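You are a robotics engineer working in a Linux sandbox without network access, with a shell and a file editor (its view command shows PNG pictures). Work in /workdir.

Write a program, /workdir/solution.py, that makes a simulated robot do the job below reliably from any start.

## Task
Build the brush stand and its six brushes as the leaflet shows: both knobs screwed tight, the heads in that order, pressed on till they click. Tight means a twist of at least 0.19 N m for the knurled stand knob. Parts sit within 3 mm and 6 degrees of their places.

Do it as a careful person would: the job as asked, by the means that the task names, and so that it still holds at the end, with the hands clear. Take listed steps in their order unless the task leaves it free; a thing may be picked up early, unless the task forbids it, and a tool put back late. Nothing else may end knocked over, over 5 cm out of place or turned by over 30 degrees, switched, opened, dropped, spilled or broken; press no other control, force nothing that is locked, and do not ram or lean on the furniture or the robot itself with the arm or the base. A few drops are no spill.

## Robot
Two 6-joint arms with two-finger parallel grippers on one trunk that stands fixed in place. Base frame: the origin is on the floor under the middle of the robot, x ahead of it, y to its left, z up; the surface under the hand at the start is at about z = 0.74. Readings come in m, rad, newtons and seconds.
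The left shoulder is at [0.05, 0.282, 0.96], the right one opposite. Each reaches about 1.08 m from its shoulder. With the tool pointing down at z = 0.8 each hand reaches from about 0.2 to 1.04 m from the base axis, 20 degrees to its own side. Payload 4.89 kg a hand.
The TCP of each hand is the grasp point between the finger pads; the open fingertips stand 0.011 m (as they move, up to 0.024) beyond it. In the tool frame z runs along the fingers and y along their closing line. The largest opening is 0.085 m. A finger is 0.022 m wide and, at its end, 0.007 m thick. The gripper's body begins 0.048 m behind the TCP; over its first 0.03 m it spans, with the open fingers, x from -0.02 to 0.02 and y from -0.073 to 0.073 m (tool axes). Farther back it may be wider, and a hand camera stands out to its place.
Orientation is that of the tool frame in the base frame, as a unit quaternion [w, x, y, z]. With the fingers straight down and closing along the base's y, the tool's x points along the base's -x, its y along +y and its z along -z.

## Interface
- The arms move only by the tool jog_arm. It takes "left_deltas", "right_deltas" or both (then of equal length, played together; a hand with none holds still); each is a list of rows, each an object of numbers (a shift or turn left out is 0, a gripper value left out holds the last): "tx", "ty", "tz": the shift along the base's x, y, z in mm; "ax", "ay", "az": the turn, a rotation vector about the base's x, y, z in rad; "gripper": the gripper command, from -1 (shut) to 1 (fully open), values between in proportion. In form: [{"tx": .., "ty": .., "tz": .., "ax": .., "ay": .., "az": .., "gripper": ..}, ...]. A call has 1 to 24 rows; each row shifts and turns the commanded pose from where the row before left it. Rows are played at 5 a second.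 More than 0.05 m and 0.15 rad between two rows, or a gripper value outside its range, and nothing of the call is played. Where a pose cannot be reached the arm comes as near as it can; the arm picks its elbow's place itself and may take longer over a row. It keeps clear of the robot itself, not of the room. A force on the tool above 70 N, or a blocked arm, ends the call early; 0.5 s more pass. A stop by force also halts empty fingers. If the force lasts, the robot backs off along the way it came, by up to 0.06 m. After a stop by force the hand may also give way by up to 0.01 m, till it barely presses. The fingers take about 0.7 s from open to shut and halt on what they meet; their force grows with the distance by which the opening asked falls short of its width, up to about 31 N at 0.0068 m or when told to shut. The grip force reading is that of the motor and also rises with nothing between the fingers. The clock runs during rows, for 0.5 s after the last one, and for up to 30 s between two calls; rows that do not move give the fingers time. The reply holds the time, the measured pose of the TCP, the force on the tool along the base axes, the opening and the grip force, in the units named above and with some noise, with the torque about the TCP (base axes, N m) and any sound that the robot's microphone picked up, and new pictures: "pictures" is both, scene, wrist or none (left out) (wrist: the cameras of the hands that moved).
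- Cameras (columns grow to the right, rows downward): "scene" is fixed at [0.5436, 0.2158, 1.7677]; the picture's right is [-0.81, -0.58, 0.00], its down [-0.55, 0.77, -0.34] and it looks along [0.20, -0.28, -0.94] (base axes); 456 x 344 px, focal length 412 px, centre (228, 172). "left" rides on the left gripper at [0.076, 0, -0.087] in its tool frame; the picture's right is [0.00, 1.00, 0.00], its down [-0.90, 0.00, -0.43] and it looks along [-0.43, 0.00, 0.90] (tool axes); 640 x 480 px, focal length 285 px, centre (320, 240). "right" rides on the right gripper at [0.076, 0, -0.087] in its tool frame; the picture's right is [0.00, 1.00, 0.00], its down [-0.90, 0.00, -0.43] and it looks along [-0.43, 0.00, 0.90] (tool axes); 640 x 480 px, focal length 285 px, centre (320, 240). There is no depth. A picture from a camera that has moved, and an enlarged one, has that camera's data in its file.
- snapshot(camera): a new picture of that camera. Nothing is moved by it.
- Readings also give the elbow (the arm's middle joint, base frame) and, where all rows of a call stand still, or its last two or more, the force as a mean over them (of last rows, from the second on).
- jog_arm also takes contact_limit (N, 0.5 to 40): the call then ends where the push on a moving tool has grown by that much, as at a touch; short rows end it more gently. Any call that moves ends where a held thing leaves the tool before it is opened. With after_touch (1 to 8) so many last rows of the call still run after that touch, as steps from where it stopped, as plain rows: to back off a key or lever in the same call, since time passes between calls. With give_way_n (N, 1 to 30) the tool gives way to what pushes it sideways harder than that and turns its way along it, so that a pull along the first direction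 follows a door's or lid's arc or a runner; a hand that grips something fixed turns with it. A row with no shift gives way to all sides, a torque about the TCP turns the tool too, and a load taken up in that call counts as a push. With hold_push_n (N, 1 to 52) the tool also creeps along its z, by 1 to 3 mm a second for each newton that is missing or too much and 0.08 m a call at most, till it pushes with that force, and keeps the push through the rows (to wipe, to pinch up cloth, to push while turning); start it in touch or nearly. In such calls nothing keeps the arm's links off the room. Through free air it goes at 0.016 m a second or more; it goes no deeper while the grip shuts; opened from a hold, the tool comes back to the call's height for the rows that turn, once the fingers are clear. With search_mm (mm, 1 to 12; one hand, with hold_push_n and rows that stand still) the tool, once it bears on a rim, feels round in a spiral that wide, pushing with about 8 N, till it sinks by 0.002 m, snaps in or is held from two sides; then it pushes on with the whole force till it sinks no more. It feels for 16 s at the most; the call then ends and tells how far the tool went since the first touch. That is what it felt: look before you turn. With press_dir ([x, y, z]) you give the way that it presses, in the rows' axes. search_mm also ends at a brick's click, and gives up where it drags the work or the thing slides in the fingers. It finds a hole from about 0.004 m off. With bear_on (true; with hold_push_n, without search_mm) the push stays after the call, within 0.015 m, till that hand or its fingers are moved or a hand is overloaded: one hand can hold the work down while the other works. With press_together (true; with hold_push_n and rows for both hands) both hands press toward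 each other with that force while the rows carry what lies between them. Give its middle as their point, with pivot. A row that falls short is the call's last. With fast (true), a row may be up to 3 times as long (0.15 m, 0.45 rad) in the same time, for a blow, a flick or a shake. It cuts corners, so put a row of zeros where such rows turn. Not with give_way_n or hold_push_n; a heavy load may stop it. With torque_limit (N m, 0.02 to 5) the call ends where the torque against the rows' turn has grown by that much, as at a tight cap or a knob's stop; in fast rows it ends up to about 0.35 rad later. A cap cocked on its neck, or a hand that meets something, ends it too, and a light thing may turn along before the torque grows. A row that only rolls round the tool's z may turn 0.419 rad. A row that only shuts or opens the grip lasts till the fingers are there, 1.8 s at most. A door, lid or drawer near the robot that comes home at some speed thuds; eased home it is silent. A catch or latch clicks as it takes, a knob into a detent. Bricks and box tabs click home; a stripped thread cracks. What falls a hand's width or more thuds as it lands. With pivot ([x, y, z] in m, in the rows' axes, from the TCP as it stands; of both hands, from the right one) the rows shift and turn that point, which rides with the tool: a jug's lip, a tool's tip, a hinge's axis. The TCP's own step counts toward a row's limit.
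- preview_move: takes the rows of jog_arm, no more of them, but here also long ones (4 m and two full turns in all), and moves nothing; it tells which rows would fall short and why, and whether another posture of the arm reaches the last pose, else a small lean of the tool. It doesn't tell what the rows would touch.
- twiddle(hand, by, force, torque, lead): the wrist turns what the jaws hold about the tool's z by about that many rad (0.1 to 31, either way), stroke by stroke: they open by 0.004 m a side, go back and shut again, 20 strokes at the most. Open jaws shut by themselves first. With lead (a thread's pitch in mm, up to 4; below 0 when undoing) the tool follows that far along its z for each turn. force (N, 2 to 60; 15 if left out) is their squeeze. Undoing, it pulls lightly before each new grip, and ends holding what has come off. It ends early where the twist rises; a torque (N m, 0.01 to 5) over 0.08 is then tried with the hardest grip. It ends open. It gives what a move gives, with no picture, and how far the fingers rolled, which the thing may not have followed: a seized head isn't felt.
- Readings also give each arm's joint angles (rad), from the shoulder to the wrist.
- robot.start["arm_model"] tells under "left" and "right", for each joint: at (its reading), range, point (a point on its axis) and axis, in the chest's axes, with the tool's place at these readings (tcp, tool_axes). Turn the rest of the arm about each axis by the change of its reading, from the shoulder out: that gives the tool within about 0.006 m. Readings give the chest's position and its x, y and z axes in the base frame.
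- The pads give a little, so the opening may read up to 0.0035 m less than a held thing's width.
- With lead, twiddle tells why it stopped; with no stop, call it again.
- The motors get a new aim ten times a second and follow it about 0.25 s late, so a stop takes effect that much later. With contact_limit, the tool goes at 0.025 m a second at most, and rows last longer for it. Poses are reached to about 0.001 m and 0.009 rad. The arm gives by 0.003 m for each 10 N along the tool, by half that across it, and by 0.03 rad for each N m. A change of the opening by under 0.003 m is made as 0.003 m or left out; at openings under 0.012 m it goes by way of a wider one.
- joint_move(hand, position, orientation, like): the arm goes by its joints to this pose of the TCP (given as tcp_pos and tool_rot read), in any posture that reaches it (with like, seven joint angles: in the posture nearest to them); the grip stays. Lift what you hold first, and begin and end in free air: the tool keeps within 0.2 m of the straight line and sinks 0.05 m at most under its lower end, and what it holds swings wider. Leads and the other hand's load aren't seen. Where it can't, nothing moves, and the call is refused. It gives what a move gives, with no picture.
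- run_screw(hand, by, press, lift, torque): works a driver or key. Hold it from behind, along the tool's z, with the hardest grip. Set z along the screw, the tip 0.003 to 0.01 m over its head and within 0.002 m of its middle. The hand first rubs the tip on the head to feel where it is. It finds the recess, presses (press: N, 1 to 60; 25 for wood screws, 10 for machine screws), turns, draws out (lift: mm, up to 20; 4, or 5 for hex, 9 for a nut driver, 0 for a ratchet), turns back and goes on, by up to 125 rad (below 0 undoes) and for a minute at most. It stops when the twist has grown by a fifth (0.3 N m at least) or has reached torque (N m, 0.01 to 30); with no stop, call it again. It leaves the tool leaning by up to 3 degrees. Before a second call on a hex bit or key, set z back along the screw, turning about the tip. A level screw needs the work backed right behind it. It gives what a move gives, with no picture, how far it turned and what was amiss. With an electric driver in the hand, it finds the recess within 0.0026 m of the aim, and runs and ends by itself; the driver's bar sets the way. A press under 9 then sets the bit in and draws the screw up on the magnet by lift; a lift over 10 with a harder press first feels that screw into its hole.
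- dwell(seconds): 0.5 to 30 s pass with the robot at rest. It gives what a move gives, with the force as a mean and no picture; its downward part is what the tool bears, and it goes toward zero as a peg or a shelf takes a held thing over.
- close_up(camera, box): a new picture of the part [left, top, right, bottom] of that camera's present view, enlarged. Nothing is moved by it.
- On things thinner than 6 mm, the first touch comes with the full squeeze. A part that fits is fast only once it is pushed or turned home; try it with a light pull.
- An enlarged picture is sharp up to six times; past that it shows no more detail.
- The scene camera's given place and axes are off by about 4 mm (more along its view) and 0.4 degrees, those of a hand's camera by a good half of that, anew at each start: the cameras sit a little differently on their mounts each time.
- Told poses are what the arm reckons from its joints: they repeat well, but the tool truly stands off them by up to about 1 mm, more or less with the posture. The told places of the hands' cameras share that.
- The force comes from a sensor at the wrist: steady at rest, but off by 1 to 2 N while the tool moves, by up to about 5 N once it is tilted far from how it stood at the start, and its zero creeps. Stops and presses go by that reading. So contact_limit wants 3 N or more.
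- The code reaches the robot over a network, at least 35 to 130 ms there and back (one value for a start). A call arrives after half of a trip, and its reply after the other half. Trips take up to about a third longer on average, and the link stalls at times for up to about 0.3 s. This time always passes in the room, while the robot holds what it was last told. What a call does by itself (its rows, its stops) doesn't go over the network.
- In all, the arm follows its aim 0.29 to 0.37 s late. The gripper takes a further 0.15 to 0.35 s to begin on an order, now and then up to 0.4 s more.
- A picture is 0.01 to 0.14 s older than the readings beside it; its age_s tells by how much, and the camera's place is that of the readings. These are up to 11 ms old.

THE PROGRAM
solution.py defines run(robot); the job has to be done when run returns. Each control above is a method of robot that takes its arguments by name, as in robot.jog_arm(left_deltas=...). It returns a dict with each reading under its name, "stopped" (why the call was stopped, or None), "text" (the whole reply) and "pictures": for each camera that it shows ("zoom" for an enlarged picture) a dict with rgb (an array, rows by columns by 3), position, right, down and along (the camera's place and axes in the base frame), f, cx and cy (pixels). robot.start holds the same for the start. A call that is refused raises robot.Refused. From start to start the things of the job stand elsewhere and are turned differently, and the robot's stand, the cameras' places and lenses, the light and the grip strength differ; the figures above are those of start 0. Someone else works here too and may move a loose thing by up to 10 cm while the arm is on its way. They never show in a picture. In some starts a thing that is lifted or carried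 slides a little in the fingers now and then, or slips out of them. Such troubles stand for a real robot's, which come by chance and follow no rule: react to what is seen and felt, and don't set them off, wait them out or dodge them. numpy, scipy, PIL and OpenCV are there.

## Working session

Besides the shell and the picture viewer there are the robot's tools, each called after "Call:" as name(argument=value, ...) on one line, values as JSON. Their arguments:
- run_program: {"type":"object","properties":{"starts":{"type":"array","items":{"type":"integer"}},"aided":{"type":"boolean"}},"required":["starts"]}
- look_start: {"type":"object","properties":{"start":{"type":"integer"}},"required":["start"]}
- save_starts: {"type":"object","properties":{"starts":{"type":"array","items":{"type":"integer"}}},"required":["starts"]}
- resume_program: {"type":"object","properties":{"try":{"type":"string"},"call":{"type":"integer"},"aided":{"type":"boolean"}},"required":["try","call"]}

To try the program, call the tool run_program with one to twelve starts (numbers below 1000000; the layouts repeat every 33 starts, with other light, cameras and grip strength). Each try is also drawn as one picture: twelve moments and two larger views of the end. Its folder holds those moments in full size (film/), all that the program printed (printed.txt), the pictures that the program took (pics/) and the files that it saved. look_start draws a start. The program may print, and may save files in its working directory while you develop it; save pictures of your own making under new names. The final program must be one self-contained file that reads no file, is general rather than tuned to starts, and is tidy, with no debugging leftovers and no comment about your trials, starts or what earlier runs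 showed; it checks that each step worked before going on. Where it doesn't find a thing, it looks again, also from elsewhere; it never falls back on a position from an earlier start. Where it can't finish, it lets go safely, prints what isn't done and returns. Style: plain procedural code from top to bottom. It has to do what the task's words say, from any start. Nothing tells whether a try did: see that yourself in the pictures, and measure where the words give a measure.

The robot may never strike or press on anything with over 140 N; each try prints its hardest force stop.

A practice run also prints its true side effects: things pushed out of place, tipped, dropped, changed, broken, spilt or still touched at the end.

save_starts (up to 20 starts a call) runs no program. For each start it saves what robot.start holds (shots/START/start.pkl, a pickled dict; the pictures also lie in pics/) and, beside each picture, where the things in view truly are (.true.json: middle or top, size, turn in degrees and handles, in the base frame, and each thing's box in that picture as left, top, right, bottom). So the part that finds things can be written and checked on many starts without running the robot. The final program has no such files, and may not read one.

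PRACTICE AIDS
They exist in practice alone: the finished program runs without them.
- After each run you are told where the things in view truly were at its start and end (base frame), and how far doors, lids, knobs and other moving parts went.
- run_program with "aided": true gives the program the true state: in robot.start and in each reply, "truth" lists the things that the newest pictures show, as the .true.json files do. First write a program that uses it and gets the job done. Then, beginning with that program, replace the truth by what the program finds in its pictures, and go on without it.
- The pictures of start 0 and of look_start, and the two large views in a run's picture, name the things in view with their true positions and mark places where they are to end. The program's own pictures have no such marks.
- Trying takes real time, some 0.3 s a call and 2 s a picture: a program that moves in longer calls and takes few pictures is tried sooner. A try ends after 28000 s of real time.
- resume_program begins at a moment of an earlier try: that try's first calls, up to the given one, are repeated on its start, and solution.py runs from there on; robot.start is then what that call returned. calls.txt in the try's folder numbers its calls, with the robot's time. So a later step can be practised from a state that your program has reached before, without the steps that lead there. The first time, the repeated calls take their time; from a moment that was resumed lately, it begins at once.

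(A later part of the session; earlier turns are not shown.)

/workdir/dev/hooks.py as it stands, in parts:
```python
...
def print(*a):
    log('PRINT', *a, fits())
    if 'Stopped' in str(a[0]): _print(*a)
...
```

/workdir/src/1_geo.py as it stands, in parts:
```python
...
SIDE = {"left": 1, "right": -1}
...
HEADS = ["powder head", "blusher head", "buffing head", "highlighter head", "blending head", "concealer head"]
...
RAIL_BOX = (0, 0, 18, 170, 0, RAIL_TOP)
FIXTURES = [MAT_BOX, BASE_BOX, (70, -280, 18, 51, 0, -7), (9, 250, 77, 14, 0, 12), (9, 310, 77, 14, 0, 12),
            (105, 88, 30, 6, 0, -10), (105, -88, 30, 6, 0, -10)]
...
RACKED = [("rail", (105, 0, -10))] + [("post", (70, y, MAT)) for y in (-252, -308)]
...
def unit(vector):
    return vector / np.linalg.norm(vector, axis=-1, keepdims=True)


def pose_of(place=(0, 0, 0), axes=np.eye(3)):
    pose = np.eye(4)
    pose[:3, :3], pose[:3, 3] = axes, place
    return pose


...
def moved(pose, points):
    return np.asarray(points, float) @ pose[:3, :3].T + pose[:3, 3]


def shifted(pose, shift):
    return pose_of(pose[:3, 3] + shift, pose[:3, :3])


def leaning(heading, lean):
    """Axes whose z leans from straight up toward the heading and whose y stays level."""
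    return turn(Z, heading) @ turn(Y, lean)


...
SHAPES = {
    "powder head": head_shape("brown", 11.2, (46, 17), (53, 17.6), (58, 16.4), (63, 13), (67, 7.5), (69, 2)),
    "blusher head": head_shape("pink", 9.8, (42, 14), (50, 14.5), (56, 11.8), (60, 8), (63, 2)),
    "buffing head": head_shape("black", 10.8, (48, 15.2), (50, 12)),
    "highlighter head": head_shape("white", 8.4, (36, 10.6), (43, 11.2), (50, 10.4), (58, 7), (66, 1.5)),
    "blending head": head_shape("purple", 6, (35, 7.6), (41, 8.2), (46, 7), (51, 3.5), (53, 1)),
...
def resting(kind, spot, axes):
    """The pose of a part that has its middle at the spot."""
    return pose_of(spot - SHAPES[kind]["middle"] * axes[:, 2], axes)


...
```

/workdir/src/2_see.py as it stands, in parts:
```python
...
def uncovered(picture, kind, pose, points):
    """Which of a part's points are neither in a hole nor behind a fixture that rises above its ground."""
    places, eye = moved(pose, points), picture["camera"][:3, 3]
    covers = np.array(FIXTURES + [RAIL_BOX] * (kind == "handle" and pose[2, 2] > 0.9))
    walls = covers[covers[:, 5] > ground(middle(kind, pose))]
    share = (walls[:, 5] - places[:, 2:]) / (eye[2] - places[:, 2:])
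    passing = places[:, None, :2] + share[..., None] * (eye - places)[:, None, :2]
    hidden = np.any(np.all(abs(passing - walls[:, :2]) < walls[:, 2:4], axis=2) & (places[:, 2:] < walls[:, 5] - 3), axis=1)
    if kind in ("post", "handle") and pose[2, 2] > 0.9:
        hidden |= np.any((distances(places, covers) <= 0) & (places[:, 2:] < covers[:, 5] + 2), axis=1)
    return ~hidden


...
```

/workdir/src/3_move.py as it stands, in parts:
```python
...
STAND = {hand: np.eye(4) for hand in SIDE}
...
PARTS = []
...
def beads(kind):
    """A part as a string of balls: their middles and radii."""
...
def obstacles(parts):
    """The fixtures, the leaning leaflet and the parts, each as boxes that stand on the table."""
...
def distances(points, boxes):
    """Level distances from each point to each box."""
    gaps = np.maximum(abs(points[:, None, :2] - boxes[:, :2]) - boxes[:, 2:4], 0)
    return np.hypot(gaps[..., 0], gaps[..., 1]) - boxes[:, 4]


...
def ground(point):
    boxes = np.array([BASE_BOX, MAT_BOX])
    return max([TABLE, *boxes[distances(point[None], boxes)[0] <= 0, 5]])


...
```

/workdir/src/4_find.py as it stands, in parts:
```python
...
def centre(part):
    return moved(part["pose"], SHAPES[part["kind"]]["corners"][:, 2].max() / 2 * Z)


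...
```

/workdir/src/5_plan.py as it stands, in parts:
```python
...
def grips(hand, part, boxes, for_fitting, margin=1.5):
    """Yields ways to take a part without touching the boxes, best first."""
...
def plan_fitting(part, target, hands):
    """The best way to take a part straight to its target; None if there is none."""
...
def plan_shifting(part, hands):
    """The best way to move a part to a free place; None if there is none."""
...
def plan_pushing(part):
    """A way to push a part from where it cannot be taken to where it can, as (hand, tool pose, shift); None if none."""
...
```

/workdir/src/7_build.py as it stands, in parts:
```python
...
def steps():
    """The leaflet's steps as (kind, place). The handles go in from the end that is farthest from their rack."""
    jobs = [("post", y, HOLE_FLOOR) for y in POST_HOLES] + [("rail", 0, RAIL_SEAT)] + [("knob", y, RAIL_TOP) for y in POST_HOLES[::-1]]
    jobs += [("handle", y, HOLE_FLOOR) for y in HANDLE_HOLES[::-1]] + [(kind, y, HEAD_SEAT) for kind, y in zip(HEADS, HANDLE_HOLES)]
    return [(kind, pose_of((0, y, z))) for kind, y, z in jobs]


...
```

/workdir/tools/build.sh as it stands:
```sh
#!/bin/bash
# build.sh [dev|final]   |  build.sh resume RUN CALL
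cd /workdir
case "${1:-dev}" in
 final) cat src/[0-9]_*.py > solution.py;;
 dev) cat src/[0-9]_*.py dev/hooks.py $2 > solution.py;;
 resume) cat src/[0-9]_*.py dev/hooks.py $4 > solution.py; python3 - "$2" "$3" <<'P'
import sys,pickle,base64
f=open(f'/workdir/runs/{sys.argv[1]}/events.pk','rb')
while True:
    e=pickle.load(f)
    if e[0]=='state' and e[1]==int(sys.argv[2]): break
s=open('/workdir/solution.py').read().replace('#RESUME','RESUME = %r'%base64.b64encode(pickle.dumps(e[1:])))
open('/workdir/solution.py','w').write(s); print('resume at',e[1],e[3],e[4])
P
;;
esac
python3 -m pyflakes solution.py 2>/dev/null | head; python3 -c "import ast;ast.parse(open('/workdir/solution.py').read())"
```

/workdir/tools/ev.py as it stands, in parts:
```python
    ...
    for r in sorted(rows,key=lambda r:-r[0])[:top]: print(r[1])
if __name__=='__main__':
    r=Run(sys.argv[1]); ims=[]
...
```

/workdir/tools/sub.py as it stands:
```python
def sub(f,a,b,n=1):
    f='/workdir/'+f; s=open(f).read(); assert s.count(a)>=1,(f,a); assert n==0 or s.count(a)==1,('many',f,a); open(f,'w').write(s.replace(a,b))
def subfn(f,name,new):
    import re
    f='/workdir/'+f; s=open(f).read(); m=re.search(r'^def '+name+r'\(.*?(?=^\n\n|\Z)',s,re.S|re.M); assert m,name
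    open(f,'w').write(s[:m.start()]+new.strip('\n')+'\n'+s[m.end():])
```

```bash
cd /workdir
cat > dev/x_force.py <<'E'

_take = take
def take(part, way):
    _take(part, way); way["sure"] = False
E
cat > dev/mc.py <<'E'
exec(open('/workdir/tools/ev.py').read().split("if __name__")[0])
import time
rng=np.random.default_rng(int(sys.argv[1])); out=[]
def settle(kind):
    while True:
        xy=np.array([rng.uniform(-250,185),rng.uniform(-450,450)]); g=ground(np.append(xy,0))
        up=kind=='knob' and rng.random()<0.7
        rmax=SHAPES[kind]['corners'][:,0].max()
        if up: pose=resting(kind,np.append(xy,g+9),leaning(0,180*(rng.random()<0.15)))
        elif kind=='knob': pose=resting(kind,np.append(xy,g+12.75),leaning(rng.uniform(0,360),90))
        else:
            lean=90-np.degrees(np.arctan((rmax-7.9)/48)) if kind in HEADS else 90
            pose=resting(kind,np.append(xy,g+(7.9+14*np.cos(np.radians(lean)) if kind in HEADS else rmax)),leaning(rng.uniform(0,360) if kind!='post' else rng.uniform(0,360),lean))
        m,r=beads(kind); walls=obstacles(PARTS); walls=walls[walls[:,5]>g+2]
        for k in range(30):
            P=moved(pose,m); D=distances(P,walls)-r[:,None]; i,j=np.unravel_index(D.argmin(),D.shape)
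            if D.min()>-0.2: break
            e=0.01; grad=np.array([distances(P[i:i+1]+e*a,walls[j:j+1])[0,0]-distances(P[i:i+1],walls[j:j+1])[0,0] for a in (X,Y)])
            if np.linalg.norm(grad)<1e-6: break
            pose=shifted(pose,np.append(unit(grad),0)*min(-D.min(),3))
        if D.min()>-0.2 and all(ground(p)==g for p in P[[0,-1]]) and P[:,0].min()>-250: return pose,D.min()
for k in range(int(sys.argv[2])):
    y0=rng.uniform(-100,100)
    for h in SIDE: STAND[h]=pose_of((816,y0,778))
    built=rng.random()<0.4; kind=rng.choice(HEADS+['knob','knob']+['post','handle']*(1 if rng.random()<.5 else 0))
    if built and kind in HEADS: PARTS[:]=[{'kind':a,'pose':p,'built':True,'score':1} for a,p in steps()[:11+HEADS.index(kind)]]
    else: built=False; PARTS[:]=[{'kind':a,'pose':pose_of(p),'built':False,'score':1} for a,p in RACKED]
    pose,gap=settle(kind); part={'kind':kind,'pose':pose,'built':False,'score':1}; PARTS.append(part); t=time.process_time()
    target=[p for a,p in steps() if a==kind][0]
    res='fit' if plan_fitting(part,target,SIDE) else 'shift' if plan_shifting(part,SIDE) else 'push' if plan_pushing(part) else 'NONE'
    print(res,kind[:4],'built' if built else '',round(y0),centre(part).round(),pose[:3,2].round(2),f'gap{gap:.0f} {time.process_time()-t:.0f}s',flush=True)
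    out.append((res,y0,list(PARTS))); pickle.dump(out,open(f'/workdir/dev/mc{sys.argv[1]}.pk','wb'))
E
OMP_NUM_THREADS=1 nohup python3 dev/mc.py 1 500 > dev/mc1.txt 2>&1 &
tools/build.sh resume 034_start37 591 dev/x_force.py
```

```text
resume at 591 buffing head 22.0
```

Call:
resume_program(try="034_start37", call=591)

```text
start 37: the program crashed; ended at 1222 s after 21 calls; force stops 0; side effects: none; picture: runs/038_start37/film.png
truly, at the start (base frame, m): brush rail middle [0.921, -0.05, 0.772], turned -90.0 degrees; square stand post middle [0.886, -0.302, 0.794], turned -90.0 degrees; square stand post middle [0.886, -0.358, 0.794], turned -90.0 degrees; brush handle middle [0.766, 0.26, 0.81], turned -90.0 degrees; brush handle middle [0.766, 0.2, 0.81], turned -90.0 degrees; brush handle middle [0.826, 0.26, 0.81], turned -90.0 degrees; brush handle middle [0.826, 0.2, 0.81], turned -90.0 degrees; brush handle middle [0.886, 0.26, 0.81], turned -90.0 degrees; brush handle middle [0.886, 0.2, 0.81], turned -90.0 degrees; knurled stand knob middle [0.743, -0.199, 0.767], turned 119.0 degrees; knurled stand knob middle [0.825, -0.383, 0.767], turned 45.0 degrees; powder brush head middle [0.667, -0.306, 0.773], turned 128.0 degrees; blusher brush head middle [0.599, -0.078, 0.763], turned -155.0 degrees; buffing brush head middle [0.857, -0.486, 0.751], turned -158.0 degrees; highlighter brush head middle [0.632, 0.157, 0.769], turned 172.0 degrees; blending brush head middle [0.767, -0.385, 0.766], turned -177.0 degrees
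truly, at the end (base frame, m): brush rail middle [0.816, -0.051, 0.827], turned -90.0 degrees; square stand post middle [0.816, 0.105, 0.804], turned -93.0 degrees; square stand post middle [0.816, -0.205, 0.804], turned -92.0 degrees; brush handle middle [0.816, -0.116, 0.82], turned -94.0 degrees; brush handle middle [0.816, -0.16, 0.82], turned -92.0 degrees; brush handle middle [0.816, -0.028, 0.821], turned -78.0 degrees; brush handle middle [0.816, -0.072, 0.82], turned -90.0 degrees; brush handle middle [0.816, 0.06, 0.82], turned -96.0 degrees; brush handle middle [0.816, 0.016, 0.82], turned -95.0 degrees; knurled stand knob middle [0.816, -0.205, 0.84], turned 104.0 degrees; knurled stand knob middle [0.816, 0.105, 0.84], turned -35.0 degrees; powder brush head middle [0.816, 0.06, 0.898], turned -169.0 degrees; blusher brush head middle [0.816, 0.016, 0.894], turned -170.0 degrees; buffing brush head middle [0.817, -0.029, 0.889], turned -77.0 degrees; highlighter brush head middle [0.632, 0.157, 0.769], turned 172.0 degrees; blending brush head middle [0.767, -0.385, 0.766], turned -177.0 degrees
Traceback (most recent call last):
  File "solution.py", line 1797, in run
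    _run(robot)
    ~~~~^^^^^^^
  File "solution.py", line 1651, in run
    ready = persist(10, fit, kind, target)
  File "solution.py", line 1461, in persist
    if step(*arguments):
       ~~~~^^^^^^^^^^^^
  File "solution.py", line 1710, in g
    try: r = f(*a, **k)
             ~^^^^^^^^^
  File "solution.py", line 1594, in fit
    put_on(part, way, target)
    ~~~~~~^^^^^^^^^^^^^^^^^^^
  File "solution.py", line 1566, in put_on
    seat = sighted(way["hand"], kind, target)
  File "solution.py", line 1710, in g
    try: r = f(*a, **k)
             ~^^^^^^^^^
  File "solution.py", line 1553, in sighted
    if kind in ("post", "handle") or not all([inspect(hand, holder) for holder in holders]):
                                              ~~~~~~~^^^^^^^^^^^^^^
  File "solution.py", line 1710, in g
    try: r = f(*a, **k)
             ~^^^^^^^^^
  File "solution.py", line 960, in inspect
    fits = [refine(kind, part["pose"], pictures, [2, 2, 2, 0.02, 0.02, 0.03])]
            ~~~~~~^^^^^^^^^^^^^^^^^^^^^^^^^^^^^^^^^^^^^^^^^^^^^^^^^^^^^^^^^^^
  File "solution.py", line 1696, in refine
    out = _refine(kind, pose, pictures, spread, *a, **k)
  File "solution.py", line 363, in refine
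    score, number, shift = best_match(picture, kind, map(changed, turns), span)
                           ~~~~~~~~~~^^^^^^^^^^^^^^^^^^^^^^^^^^^^^^^^^^^^^^^^^^
  File "solution.py", line 344, in best_match
    scores = contrast(picture, kind, pose, shifts * picture["f"] / distance, max(span / 5, 1.5))
  File "solution.py", line 330, in contrast
    for colour, points, outward in outline(picture, kind, placing):
                                   ~~~~~~~^^^^^^^^^^^^^^^^^^^^^^^^
  File "solution.py", line 279, in outline
    seen &= uncovered(picture, kind, picture["camera"] @ placing, points)
            ~~~~~~~~~^^^^^^^^^^^^^^^^^^^^^^^^^^^^^^^^^^^^^^^^^^^^^^^^^^^^
  File "solution.py", line 227, in uncovered
    covers = np.array(FIXTURES + [RAIL_BOX] * (kind == "handle" and pose[2, 2] > 0.9))
                                 ~~~~~~~~~~~^~~~~~~~~~~~~~~~~~~~~~~~~~~~~~~~~~~~~~~~~
TypeError: can't multiply sequence by non-int of type 'numpy.bool'
```

```bash
cd /workdir; cut -c1-190 runs/038_start37/log.txt | grep -v -E "plan_fit|sighted|grasp"; cut -d' ' -f1 dev/mc1.txt | sort | uniq -c
```

```text
 592   1186 fit buffing head y22 ======
 592   1186  square_up right
 603   1205  inspect -> right buffing head True 0.85 [-0.2 21.  85.5] h9 l2.8 
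 603   1205 fit -> True 
 603   1205 fit highlighter head y-22 ======
 608   1215  inspect -> right highlighter head True 0.89 [-198.2  176.1  -12.3] h65 l84.2 
 612   1222 Traceback (most recent call last):
  File "solution.py", line 1797, in run
    _run(robot)
    ~~~~^^^^^^^
  File "solution.py", line 1651, in run
    ready = persist(10, fit, kind, target)
  File "solution.py", line 1461, in persist
    if step(*arguments):
       ~~~~^^^^^^^^^^^^
  File "solution.py", line 1710, in g
    try: r = f(*a, **k)
             ~^^^^^^^^^
  File "solution.py", line 1594, in fit
    put_on(part, way, target)
    ~~~~~~^^^^^^^^^^^^^^^^^^^
  File "solution.py", line 1566, in put_on
  File "solution.py", line 1710, in g
    try: r = f(*a, **k)
             ~^^^^^^^^^
    if kind in ("post", "handle") or not all([inspect(hand, holder) for holder in holders]):
                                              ~~~~~~~^^^^^^^^^^^^^^
  File "solution.py", line 1710, in g
    try: r = f(*a, **k)
             ~^^^^^^^^^
  File "solution.py", line 960, in inspect
    fits = [refine(kind, part["pose"], pictures, [2, 2, 2, 0.02, 0.02, 0.03])]
            ~~~~~~^^^^^^^^^^^^^^^^^^^^^^^^^^^^^^^^^^^^^^^^^^^^^^^^^^^^^^^^^^^
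  File "solution.py", line 1696, in refine
    out = _refine(kind, pose, pictures, spread, *a, **k)
  File "solution.py", line 363, in refine
    score, number, shift = best_match(picture, kind, map(changed, turns), span)
                           ~~~~~~~~~~^^^^^^^^^^^^^^^^^^^^^^^^^^^^^^^^^^^^^^^^^^
  File "solution.py", line 344, in best_match
    scores = contrast(picture, kind, pose, shifts * picture["f"] / distance, max(span / 5, 1.5))
  File "solution.py", line 330, in contrast
    for colour, points, outward in outline(picture, kind, placing):
                                   ~~~~~~~^^^^^^^^^^^^^^^^^^^^^^^^
  File "solution.py", line 279, in outline
    seen &= uncovered(picture, kind, picture["camera"] @ placing, points)
            ~~~~~~~~~^^^^^^^^^^^^^^^^^^^^^^^^^^^^^^^^^^^^^^^^^^^^^^^^^^^^
  File "solution.py", line 227, in uncovered
    covers = np.array(FIXTURES + [RAIL_BOX] * (kind == "handle" and pose[2, 2] > 0.9))
                                 ~~~~~~~~~~~^~~~~~~~~~~~~~~~~~~~~~~~~~~~~~~~~~~~~~~~~
TypeError: can't multiply sequence by non-int of type 'numpy.bool'

      3 NONE
     40 fit
      3 push
     23 shift
```

```bash
cd /workdir; python3 - <<'E'
exec(open('tools/sub.py').read())
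sub('src/2_see.py','''    places, eye = moved(pose, points), picture["camera"][:3, 3]
    covers = np.array(FIXTURES + [RAIL_BOX] * (kind == "handle" and pose[2, 2] > 0.9))
''','''    places, eye, upright = moved(pose, points), picture["camera"][:3, 3], bool(pose[2, 2] > 0.9)
    covers = np.array(FIXTURES + [RAIL_BOX] * (kind == "handle" and upright))
''')
sub('src/2_see.py','''    if kind in ("post", "handle") and pose[2, 2] > 0.9:
        hidden''','''    if kind in ("post", "handle") and upright:
        hidden''')
E
tools/build.sh resume 034_start37 591 dev/x_force.py
```

```text
resume at 591 buffing head 22.0
```

Call:
resume_program(try="034_start37", call=591)

```text
start 37: the program ran to its end; ended at 1451 s after 145 calls; force stops 0; side effects: none; picture: runs/039_start37/film.png
truly, at the start (base frame, m): brush rail middle [0.921, -0.05, 0.772], turned -90.0 degrees; square stand post middle [0.886, -0.302, 0.794], turned -90.0 degrees; square stand post middle [0.886, -0.358, 0.794], turned -90.0 degrees; brush handle middle [0.766, 0.26, 0.81], turned -90.0 degrees; brush handle middle [0.766, 0.2, 0.81], turned -90.0 degrees; brush handle middle [0.826, 0.26, 0.81], turned -90.0 degrees; brush handle middle [0.826, 0.2, 0.81], turned -90.0 degrees; brush handle middle [0.886, 0.26, 0.81], turned -90.0 degrees; brush handle middle [0.886, 0.2, 0.81], turned -90.0 degrees; knurled stand knob middle [0.743, -0.199, 0.767], turned 119.0 degrees; knurled stand knob middle [0.825, -0.383, 0.767], turned 45.0 degrees; powder brush head middle [0.667, -0.306, 0.773], turned 128.0 degrees; blusher brush head middle [0.599, -0.078, 0.763], turned -155.0 degrees; buffing brush head middle [0.857, -0.486, 0.751], turned -158.0 degrees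; highlighter brush head middle [0.632, 0.157, 0.769], turned 172.0 degrees; blending brush head middle [0.767, -0.385, 0.766], turned -177.0 degrees
truly, at the end (base frame, m): brush rail middle [0.816, -0.051, 0.827], turned -90.0 degrees; square stand post middle [0.816, 0.105, 0.804], turned -93.0 degrees; square stand post middle [0.816, -0.205, 0.804], turned -92.0 degrees; brush handle middle [0.816, -0.116, 0.82], turned -94.0 degrees; brush handle middle [0.816, -0.16, 0.82], turned -92.0 degrees; brush handle middle [0.816, -0.028, 0.82], turned -78.0 degrees; brush handle middle [0.816, -0.072, 0.82], turned -90.0 degrees; brush handle middle [0.816, 0.06, 0.82], turned -96.0 degrees; brush handle middle [0.816, 0.016, 0.82], turned -95.0 degrees; knurled stand knob middle [0.816, -0.205, 0.84], turned 104.0 degrees; knurled stand knob middle [0.816, 0.105, 0.84], turned -35.0 degrees; powder brush head middle [0.816, 0.06, 0.898], turned -169.0 degrees; blusher brush head middle [0.816, 0.016, 0.894], turned -170.0 degrees; buffing brush head middle [0.816, -0.028, 0.889], turned -77.0 degrees; highlighter brush head middle [0.816, -0.072, 0.896], turned 163.0 degrees; blending brush head middle [0.816, -0.116, 0.89], turned -178.0 degrees
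```

```bash
cd /workdir; cut -c1-190 runs/039_start37/log.txt | grep -v -E "plan_fit|sighted|grasp|======" | head -60; cut -d' ' -f1 dev/mc1.txt | sort | uniq -c
```

```text
 592   1186  square_up right
 603   1205  inspect -> right buffing head True 0.85 [-0.1 20.9 85.4] h7 l2.6 
 603   1205 fit -> True 
 608   1215  inspect -> right highlighter head True 0.90 [-198.1  176.1  -12.7] h66 l83.4 
 612   1222   inspect -> right handle True 0.91 [ -0.1 -22.2 -10.4] h114 l0.1 
 619   1232  grip  0.68[ 0.  -0.   0.4]0.0 
 622   1240  grip  0.67[ 0.  -0.5  1.5]0.0 
 626   1248  side highlighter head ['0.84', '0.84'] [-1.8 -0.5  1.9] swing1.9
 630   1254  press -> [ -0.5 -21.9  90.3] h-172 l1.1 F[-4.6  1.4 10.1] open15.8 
 632   1256    HEARD heard: snap
 632   1256   bear_down -> 95.9:12 92.2:8 
 632   1256  click_on -> True [ -0.3 -21.7  85.8] h-164 l0.9 open15.8 
 639   1266  inspect -> right highlighter head True 0.76 [ -0.2 -21.9  86. ] h-118 l0.7 
 639   1266 fit -> True cpu3.4
 643   1274  inspect -> right blending head True 0.99 [ -47.7 -361.4  -12.1] h93 l90.1 
 647   1280   inspect -> right handle True 0.88 [ -0.3 -66.3 -10.7] h6 l0.1 
 655   1294  grip  0.68[0.1 0.  1.4]0.0 
 658   1302  grip  0.61[ 0.  -0.3  2.1]0.0 
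 662   1310  side blending head ['0.87', '0.89'] [-2.4 -0.3  2.7] swing0.6
 666   1317  press -> [ -0.4 -66.2  90.6] h-172 l0.8 F[-3.9  1.1  7.8] open15.5 
 668   1318    HEARD heard: snap
 668   1318   bear_down -> 100.3:12 96.4:8 
 668   1318  click_on -> True [ -0.3 -66.3  86.2] h-172 l0.8 open15.5 
 677   1331  inspect -> right blending head True 0.93 [ -0.  -65.9  85.6] h-163 l0.9 
 677   1331 fit -> True 
 682   1343  inspect -> left concealer head True 0.96 [-126.5   23.8  -11.1] h-136 l94.3 
 682   1343  get_at concealer head
 682   1343   plan_shifting -> concealer head ['left', 'right'] left cost1.4 tcp[-20.6   0.   15.6] tilt80 held15.8 w30 cpu5.4
 682   1343   plan_shifting -> concealer head ['left'] left cost1.4 tcp[-20.6   0.   15.6] tilt80 held15.8 w30 
 689   1361   grip  0.71[ 0.5 -0.5 -0.1]0.1 
 694   1374   set_down -> concealer head [-175.1   25.1  -11.6] h45 l84.8 for [-174.9   26.1  -11.3] h45 l85.0 
 694   1374 fit -> False cpu9.1
 700   1387  inspect -> right concealer head True 0.95 [-171.6   22.7  -10.9] h48 l95.4 
 704   1395   inspect -> right handle True 0.91 [   0.2 -110.1  -10.7] h-70 l0.1 
 711   1407  grip  0.70[ 0.1 -0.1 -0.5]0.0 
 714   1415  grip  0.61[ 0.  -0.3  2. ]0.0 
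 718   1424  side concealer head ['0.91', '0.91'] [-1.5 -0.5  1.5] swing-1.0
 724   1432  press -> [   0.3 -110.    89.3] h174 l0.8 F[-3.9  1.4  9.6] open15.8 
 726   1434    HEARD heard: snap
 726   1434   bear_down -> 97.5:12 93.8:9 
 726   1434  click_on -> True [   0.1 -109.6   85.4] h166 l0.6 open15.8 
 735   1448  inspect -> right concealer head True 0.88 [   0.2 -110.3   85.2] h156 l0.6 
 735   1448 fit -> True cpu4.0
 736   1451 END
     10 NONE
    211 fit
      7 push
    153 shift
```

```bash
cd /workdir; tools/build.sh dev dev/x_force.py; cp solution.py dev/solution_040.py
```

```text
(no output)
```

Call:
run_program(starts=[36,43,53,59,33,46,1,41])

```text
start 36: the program ran to its end; ended at 1870 s after 878 calls; force stops 0; side effects: none; picture: runs/040_start36/film.png
truly, at the start (base frame, m): brush rail middle [0.921, 0.0, 0.772], turned -90.0 degrees; square stand post middle [0.886, -0.252, 0.794], turned -90.0 degrees; square stand post middle [0.886, -0.308, 0.794], turned -90.0 degrees; brush handle middle [0.766, 0.31, 0.81], turned -90.0 degrees; brush handle middle [0.766, 0.25, 0.81], turned -90.0 degrees; brush handle middle [0.826, 0.31, 0.81], turned -90.0 degrees; brush handle middle [0.826, 0.25, 0.81], turned -90.0 degrees; brush handle middle [0.886, 0.31, 0.81], turned -90.0 degrees; brush handle middle [0.886, 0.25, 0.81], turned -90.0 degrees; knurled stand knob middle [0.706, -0.327, 0.767], turned -176.0 degrees; knurled stand knob middle [0.868, -0.205, 0.767], turned 21.0 degrees; powder brush head middle [0.692, -0.002, 0.772], turned -109.0 degrees; blusher brush head middle [0.726, 0.189, 0.77], turned 155.0 degrees; buffing brush head middle [0.775, -0.223, 0.769], turned -25.0 degrees; highlighter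 brush head middle [0.663, 0.283, 0.769], turned -9.0 degrees; blending brush head middle [0.93, -0.342, 0.766], turned -30.0 degrees
truly, at the end (base frame, m): brush rail middle [0.816, -0.001, 0.827], turned -90.0 degrees; square stand post middle [0.816, -0.155, 0.804], turned -93.0 degrees; brush handle middle [0.816, -0.066, 0.82], turned -111.0 degrees; brush handle middle [0.816, -0.11, 0.82], turned -105.0 degrees; brush handle middle [0.816, 0.022, 0.82], turned -56.0 degrees; brush handle middle [0.816, -0.022, 0.82], turned -93.0 degrees; brush handle middle [0.816, 0.11, 0.82], turned -80.0 degrees; brush handle middle [0.816, 0.066, 0.82], turned -90.0 degrees; knurled stand knob middle [0.816, -0.155, 0.84], turned 166.0 degrees; knurled stand knob middle [0.816, 0.155, 0.84], turned -125.0 degrees; powder brush head middle [0.816, 0.11, 0.898], turned 171.0 degrees; blusher brush head middle [0.816, 0.066, 0.894], turned 165.0 degrees; buffing brush head middle [0.816, 0.022, 0.889], turned -164.0 degrees; highlighter brush head middle [0.816, -0.022, 0.897], turned 158.0 degrees; blending brush head middle [0.816, -0.067, 0.89], turned -172.0 degrees; concealer brush head middle [0.815, -0.11, 0.886], turned -31.0 degrees

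start 43: the program ran to its end; ended at 1624 s after 752 calls; force stops 0; side effects: none; picture: runs/040_start43/film.png
truly, at the start (base frame, m): brush rail middle [0.921, 0.05, 0.772], turned -90.0 degrees; square stand post middle [0.886, -0.202, 0.794], turned -90.0 degrees; square stand post middle [0.886, -0.258, 0.794], turned -90.0 degrees; brush handle middle [0.766, 0.36, 0.81], turned -90.0 degrees; brush handle middle [0.766, 0.3, 0.81], turned -90.0 degrees; brush handle middle [0.826, 0.36, 0.81], turned -90.0 degrees; brush handle middle [0.826, 0.3, 0.81], turned -90.0 degrees; brush handle middle [0.886, 0.36, 0.81], turned -90.0 degrees; brush handle middle [0.886, 0.3, 0.81], turned -90.0 degrees; knurled stand knob middle [0.75, 0.062, 0.767], turned -1.0 degrees; knurled stand knob middle [0.734, -0.158, 0.767], turned -13.0 degrees; powder brush head middle [0.637, 0.295, 0.773], turned -82.0 degrees; blusher brush head middle [0.669, 0.081, 0.77], turned 159.0 degrees; buffing brush head middle [0.641, 0.175, 0.769], turned -18.0 degrees; highlighter brush head middle [0.733, 0.153, 0.769], turned 147.0 degrees; blending brush head middle [0.927, -0.149, 0.766], turned -88.0 degrees
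truly, at the end (base frame, m): brush rail middle [0.816, 0.05, 0.827], turned -90.0 degrees; square stand post middle [0.816, -0.105, 0.804], turned -92.0 degrees; brush handle middle [0.816, -0.016, 0.82], turned -124.0 degrees; brush handle middle [0.816, -0.06, 0.82], turned -109.0 degrees; brush handle middle [0.816, 0.072, 0.82], turned -89.0 degrees; brush handle middle [0.816, 0.028, 0.82], turned -91.0 degrees; brush handle middle [0.816, 0.16, 0.82], turned -85.0 degrees; brush handle middle [0.816, 0.116, 0.82], turned -92.0 degrees; knurled stand knob middle [0.816, 0.205, 0.84], turned -21.0 degrees; knurled stand knob middle [0.816, -0.105, 0.84], turned -30.0 degrees; powder brush head middle [0.816, 0.16, 0.898], turned -161.0 degrees; blusher brush head middle [0.816, 0.116, 0.894], turned -156.0 degrees; buffing brush head middle [0.816, 0.072, 0.888], turned 162.0 degrees; highlighter brush head middle [0.816, 0.028, 0.896], turned 118.0 degrees; blending brush head middle [0.816, -0.017, 0.89], turned -130.0 degrees; concealer brush head middle [0.816, -0.06, 0.886], turned -168.0 degrees

start 53: the program ran to its end; ended at 1507 s after 727 calls; force stops 0; side effects: none; picture: runs/040_start53/film.png
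truly, at the start (base frame, m): brush rail middle [0.921, 0.1, 0.772], turned -90.0 degrees; square stand post middle [0.886, -0.152, 0.794], turned -90.0 degrees; square stand post middle [0.886, -0.208, 0.794], turned -90.0 degrees; brush handle middle [0.766, 0.41, 0.81], turned -90.0 degrees; brush handle middle [0.766, 0.35, 0.81], turned -90.0 degrees; brush handle middle [0.826, 0.41, 0.81], turned -90.0 degrees; brush handle middle [0.826, 0.35, 0.81], turned -90.0 degrees; brush handle middle [0.886, 0.41, 0.81], turned -90.0 degrees; brush handle middle [0.886, 0.35, 0.81], turned -90.0 degrees; knurled stand knob middle [0.833, -0.168, 0.767], turned -151.0 degrees; knurled stand knob middle [0.716, -0.237, 0.767], turned -159.0 degrees; powder brush head middle [0.641, 0.339, 0.773], turned -110.0 degrees; blusher brush head middle [0.912, 0.313, 0.77], turned 41.0 degrees; buffing brush head middle [0.798, -0.388, 0.752], turned 115.0 degrees; highlighter brush head middle [0.643, 0.399, 0.769], turned -26.0 degrees; blending brush head middle [0.771, -0.216, 0.766], turned 17.0 degrees
truly, at the end (base frame, m): brush rail middle [0.816, 0.1, 0.827], turned -90.0 degrees; square stand post middle [0.816, -0.055, 0.804], turned -92.0 degrees; brush handle middle [0.816, 0.034, 0.82], turned -127.0 degrees; brush handle middle [0.816, -0.01, 0.82], turned -125.0 degrees; brush handle middle [0.816, 0.122, 0.82], turned -86.0 degrees; brush handle middle [0.816, 0.078, 0.82], turned -90.0 degrees; brush handle middle [0.816, 0.21, 0.82], turned -88.0 degrees; brush handle middle [0.816, 0.166, 0.82], turned -90.0 degrees; knurled stand knob middle [0.816, 0.255, 0.84], turned 142.0 degrees; knurled stand knob middle [0.816, -0.055, 0.84], turned -178.0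 degrees; powder brush head middle [0.816, 0.21, 0.898], turned 163.0 degrees; blusher brush head middle [0.816, 0.166, 0.894], turned -144.0 degrees; buffing brush head middle [0.816, 0.122, 0.888], turned -37.0 degrees; highlighter brush head middle [0.816, 0.078, 0.897], turned 161.0 degrees; blending brush head middle [0.816, 0.034, 0.89], turned -178.0 degrees; concealer brush head middle [0.815, -0.01, 0.886], turned 28.0 degrees

start 59: the program ran to its end; ended at 1656 s after 829 calls; force stops 0; side effects: none; picture: runs/040_start59/film.png
truly, at the start (base frame, m): brush rail middle [0.921, 0.0, 0.772], turned -90.0 degrees; square stand post middle [0.886, -0.252, 0.794], turned -90.0 degrees; square stand post middle [0.886, -0.308, 0.794], turned -90.0 degrees; brush handle middle [0.766, 0.31, 0.81], turned -90.0 degrees; brush handle middle [0.766, 0.25, 0.81], turned -90.0 degrees; brush handle middle [0.826, 0.31, 0.81], turned -90.0 degrees; brush handle middle [0.826, 0.25, 0.81], turned -90.0 degrees; brush handle middle [0.886, 0.31, 0.81], turned -90.0 degrees; brush handle middle [0.886, 0.25, 0.81], turned -90.0 degrees; knurled stand knob middle [0.69, -0.27, 0.767], turned 119.0 degrees; knurled stand knob middle [0.936, -0.244, 0.767], turned 119.0 degrees; powder brush head middle [0.672, 0.282, 0.773], turned 114.0 degrees; blusher brush head middle [1.011, 0.391, 0.752], turned -154.0 degrees; buffing brush head middle [0.933, -0.359, 0.768], turned -35.0 degrees; highlighter brush head middle [0.822, -0.217, 0.769], turned -104.0 degrees; blending brush head middle [0.651, -0.021, 0.766], turned 48.0 degrees
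truly, at the end (base frame, m): brush rail middle [0.816, 0.0, 0.827], turned -90.0 degrees; square stand post middle [0.816, 0.155, 0.804], turned -93.0 degrees; square stand post middle [0.816, -0.155, 0.804], turned -92.0 degrees; brush handle middle [0.816, -0.066, 0.82], turned -114.0 degrees; brush handle middle [0.816, -0.11, 0.821], turned -103.0 degrees; brush handle middle [0.816, -0.022, 0.82], turned -85.0 degrees; knurled stand knob middle [0.816, -0.155, 0.84], turned 103.0 degrees; knurled stand knob middle [0.816, 0.155, 0.84], turned 35.0 degrees; powder brush head middle [0.816, 0.11, 0.898], turned 169.0 degrees; blusher brush head middle [0.816, 0.066, 0.894], turned -143.0 degrees; buffing brush head middle [0.816, 0.022, 0.889], turned -174.0 degrees; highlighter brush head middle [0.816, -0.022, 0.897], turned -163.0 degrees; blending brush head middle [0.816, -0.067, 0.89], turned -178.0 degrees; concealer brush head middle [0.815, -0.109, 0.886], turned 176.0 degrees

start 33: the program ran to its end; ended at 1468 s after 725 calls; force stops 0; side effects: none; picture: runs/040_start33/film.png
truly, at the start (base frame, m): brush rail middle [0.921, 0.0, 0.772], turned -90.0 degrees; square stand post middle [0.886, -0.252, 0.794], turned -90.0 degrees; square stand post middle [0.886, -0.308, 0.794], turned -90.0 degrees; brush handle middle [0.766, 0.31, 0.81], turned -90.0 degrees; brush handle middle [0.766, 0.25, 0.81], turned -90.0 degrees; brush handle middle [0.826, 0.31, 0.81], turned -90.0 degrees; brush handle middle [0.826, 0.25, 0.81], turned -90.0 degrees; brush handle middle [0.886, 0.31, 0.81], turned -90.0 degrees; brush handle middle [0.886, 0.25, 0.81], turned -90.0 degrees; knurled stand knob middle [0.749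, -0.308, 0.767], turned 102.0 degrees; knurled stand knob middle [0.97, -0.335, 0.749], turned 121.0 degrees; powder brush head middle [0.713, 0.287, 0.773], turned -80.0 degrees; blusher brush head middle [0.734, 0.145, 0.77], turned 151.0 degrees; buffing brush head middle [0.642, -0.073, 0.77], turned 103.0 degrees; highlighter brush head middle [0.635, 0.06, 0.769], turned 14.0 degrees; blending brush head middle [0.639, -0.184, 0.766], turned 72.0 degrees
truly, at the end (base frame, m): brush rail middle [0.815, 0.0, 0.827], turned -90.0 degrees; square stand post middle [0.816, -0.155, 0.804], turned -92.0 degrees; brush handle middle [0.816, -0.066, 0.82], turned -110.0 degrees; brush handle middle [0.816, -0.11, 0.82], turned -101.0 degrees; brush handle middle [0.816, 0.022, 0.82], turned -86.0 degrees; brush handle middle [0.816, -0.022, 0.82], turned -94.0 degrees; brush handle middle [0.816, 0.11, 0.82], turned -90.0 degrees; brush handle middle [0.816, 0.066, 0.82], turned -89.0 degrees; knurled stand knob middle [0.816, -0.155, 0.84], turned 87.0 degrees; knurled stand knob middle [0.816, 0.155, 0.84], turned 104.0 degrees; powder brush head middle [0.816, 0.11, 0.898], turned 166.0 degrees; blusher brush head middle [0.815, 0.066, 0.895], turned -171.0 degrees; buffing brush head middle [0.816, 0.022, 0.889], turned 164.0 degrees; highlighter brush head middle [0.816, -0.022, 0.897], turned 162.0 degrees; blending brush head middle [0.815, -0.066, 0.89], turned 168.0 degrees; concealer brush head middle [0.815, -0.109, 0.886], turned 170.0 degrees

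start 46: the program ran to its end; ended at 3109 s after 2425 calls; force stops 0; side effects: none; picture: runs/040_start46/film.png
truly, at the start (base frame, m): brush rail middle [0.921, 0.0, 0.772], turned -90.0 degrees; square stand post middle [0.886, -0.252, 0.794], turned -90.0 degrees; square stand post middle [0.886, -0.308, 0.794], turned -90.0 degrees; brush handle middle [0.766, 0.31, 0.81], turned -90.0 degrees; brush handle middle [0.766, 0.25, 0.81], turned -90.0 degrees; brush handle middle [0.826, 0.31, 0.81], turned -90.0 degrees; brush handle middle [0.826, 0.25, 0.81], turned -90.0 degrees; brush handle middle [0.886, 0.31, 0.81], turned -90.0 degrees; brush handle middle [0.886, 0.25, 0.81], turned -90.0 degrees; knurled stand knob middle [0.828, -0.289, 0.767], turned 16.0 degrees; knurled stand knob middle [0.86, -0.384, 0.753], turned 179.0 degrees; powder brush head middle [0.732, -0.057, 0.772], turned 23.0 degrees; blusher brush head middle [0.745, 0.001, 0.77], turned -94.0 degrees; buffing brush head middle [0.683, -0.128, 0.769], turned 44.0 degrees; highlighter brush head middle [0.675, 0.299, 0.769], turned 163.0 degrees; blending brush head middle [0.604, 0.103, 0.748], turned -169.0 degrees
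truly, at the end (base frame, m): brush rail middle [0.816, 0.0, 0.827], turned -90.0 degrees; square stand post middle [0.816, 0.155, 0.804], turned -93.0 degrees; square stand post middle [0.816, -0.155, 0.804], turned -92.0 degrees; brush handle middle [0.816, -0.066, 0.82], turned -110.0 degrees; brush handle middle [0.816, -0.11, 0.82], turned -104.0 degrees; brush handle middle [0.816, 0.022, 0.82], turned -93.0 degrees; brush handle middle [0.816, -0.022, 0.82], turned -90.0 degrees; knurled stand knob middle [0.816, -0.155, 0.84], turned 3.0 degrees; knurled stand knob middle [0.816, 0.155, 0.84], turned 154.0 degrees; powder brush head middle [0.816, 0.11, 0.898], turned 144.0 degrees; blusher brush head middle [0.816, 0.066, 0.895], turned -165.0 degrees; buffing brush head middle [0.706, -0.128, 0.783], turned 163.0 degrees; highlighter brush head middle [0.675, 0.299, 0.769], turned 163.0 degrees; blending brush head middle [0.604, 0.103, 0.748], turned -169.0 degrees; concealer brush head middle [0.875, -0.114, 0.765], turned -36.0 degrees
Stopped. Not done: buffing head, highlighter head, blending head, concealer head

start 1: the program ran to its end; ended at 1893 s after 1193 calls; force stops 0; side effects: none; picture: runs/040_start1/film.png
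truly, at the start (base frame, m): brush rail middle [0.921, 0.05, 0.772], turned -90.0 degrees; square stand post middle [0.886, -0.202, 0.794], turned -90.0 degrees; square stand post middle [0.886, -0.258, 0.794], turned -90.0 degrees; brush handle middle [0.766, 0.36, 0.81], turned -90.0 degrees; brush handle middle [0.766, 0.3, 0.81], turned -90.0 degrees; brush handle middle [0.826, 0.36, 0.81], turned -90.0 degrees; brush handle middle [0.826, 0.3, 0.81], turned -90.0 degrees; brush handle middle [0.886, 0.36, 0.81], turned -90.0 degrees; brush handle middle [0.886, 0.3, 0.81], turned -90.0 degrees; knurled stand knob middle [0.825, -0.293, 0.767], turned 134.0 degrees; knurled stand knob middle [0.605, -0.129, 0.753], turned -88.0 degrees; powder brush head middle [0.602, -0.016, 0.766], turned 153.0 degrees; blusher brush head middle [0.833, 0.437, 0.752], turned 109.0 degrees; buffing brush head middle [0.64, -0.196, 0.769], turned 64.0 degrees; highlighter brush head middle [0.688, 0.359, 0.769], turned 165.0 degrees; blending brush head middle [0.728, -0.264, 0.766], turned 37.0 degrees
truly, at the end (base frame, m): brush rail middle [0.783, -0.175, 0.825], turned -73.0 degrees; square stand post middle [0.745, -0.029, 0.795], turned -11.0 degrees; square stand post middle [0.833, -0.323, 0.811], turned -82.0 degrees; brush handle middle [0.766, 0.36, 0.81], turned -90.0 degrees; brush handle middle [0.766, 0.3, 0.81], turned -90.0 degrees; brush handle middle [0.826, 0.36, 0.81], turned -90.0 degrees; brush handle middle [0.826, 0.3, 0.81], turned -90.0 degrees; brush handle middle [0.886, 0.36, 0.81], turned -90.0 degrees; brush handle middle [0.886, 0.3, 0.81], turned -90.0 degrees; knurled stand knob middle [0.829, 0.21, 0.767], turned -22.0 degrees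; knurled stand knob middle [0.823, -0.324, 0.845], turned -125.0 degrees; powder brush head middle [0.582, -0.016, 0.753], turned 129.0 degrees; blusher brush head middle [0.833, 0.437, 0.752], turned 109.0 degrees; buffing brush head middle [0.64, -0.196, 0.769], turned 64.0 degrees; highlighter brush head middle [0.688, 0.359, 0.769], turned 165.0 degrees; blending brush head middle [0.728, -0.264, 0.766], turned 37.0 degrees
Stopped. Not done: knob, handle, handle, handle, handle, handle, handle, powder head, blusher head, buffing head, highlighter head, blending head, concealer head

start 41: the program ran to its end; ended at 1753 s after 861 calls; force stops 0; side effects: none; picture: runs/040_start41/film.png
truly, at the start (base frame, m): brush rail middle [0.921, 0.0, 0.772], turned -90.0 degrees; square stand post middle [0.886, -0.252, 0.794], turned -90.0 degrees; square stand post middle [0.886, -0.308, 0.794], turned -90.0 degrees; brush handle middle [0.766, 0.31, 0.81], turned -90.0 degrees; brush handle middle [0.766, 0.25, 0.81], turned -90.0 degrees; brush handle middle [0.826, 0.31, 0.81], turned -90.0 degrees; brush handle middle [0.826, 0.25, 0.81], turned -90.0 degrees; brush handle middle [0.886, 0.31, 0.81], turned -90.0 degrees; brush handle middle [0.886, 0.25, 0.81], turned -90.0 degrees; knurled stand knob middle [0.621, -0.061, 0.767], turned -23.0 degrees; knurled stand knob middle [0.901, -0.379, 0.749], turned -164.0 degrees; powder brush head middle [0.715, -0.151, 0.772], turned -42.0 degrees; blusher brush head middle [0.629, 0.24, 0.77], turned -115.0 degrees; buffing brush head middle [0.674, -0.218, 0.769], turned 78.0 degrees; highlighter brush head middle [0.74, -0.275, 0.769], turned -29.0 degrees; blending brush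 head middle [0.626, 0.099, 0.766], turned 128.0 degrees
truly, at the end (base frame, m): brush rail middle [0.816, 0.0, 0.827], turned -90.0 degrees; square stand post middle [0.816, 0.155, 0.804], turned -93.0 degrees; square stand post middle [0.816, -0.155, 0.804], turned -2.0 degrees; brush handle middle [0.816, -0.066, 0.82], turned -109.0 degrees; brush handle middle [0.816, -0.11, 0.82], turned -108.0 degrees; brush handle middle [0.816, 0.022, 0.82], turned -88.0 degrees; brush handle middle [0.816, -0.022, 0.82], turned -88.0 degrees; brush handle middle [0.816, 0.11, 0.82], turned -90.0 degrees; knurled stand knob middle [0.816, -0.155, 0.84], turned -41.0 degrees; knurled stand knob middle [0.816, 0.155, 0.84], turned 45.0 degrees; powder brush head middle [0.816, 0.11, 0.898], turned 166.0 degrees; blusher brush head middle [0.816, 0.066, 0.894], turned 175.0 degrees; buffing brush head middle [0.816, 0.022, 0.888], turned 175.0 degrees; highlighter brush head middle [0.816, -0.022, 0.897], turned -166.0 degrees; blending brush head middle [0.815, -0.066, 0.89], turned 170.0 degrees; concealer brush head middle [0.816, -0.11, 0.886], turned 174.0 degrees
```

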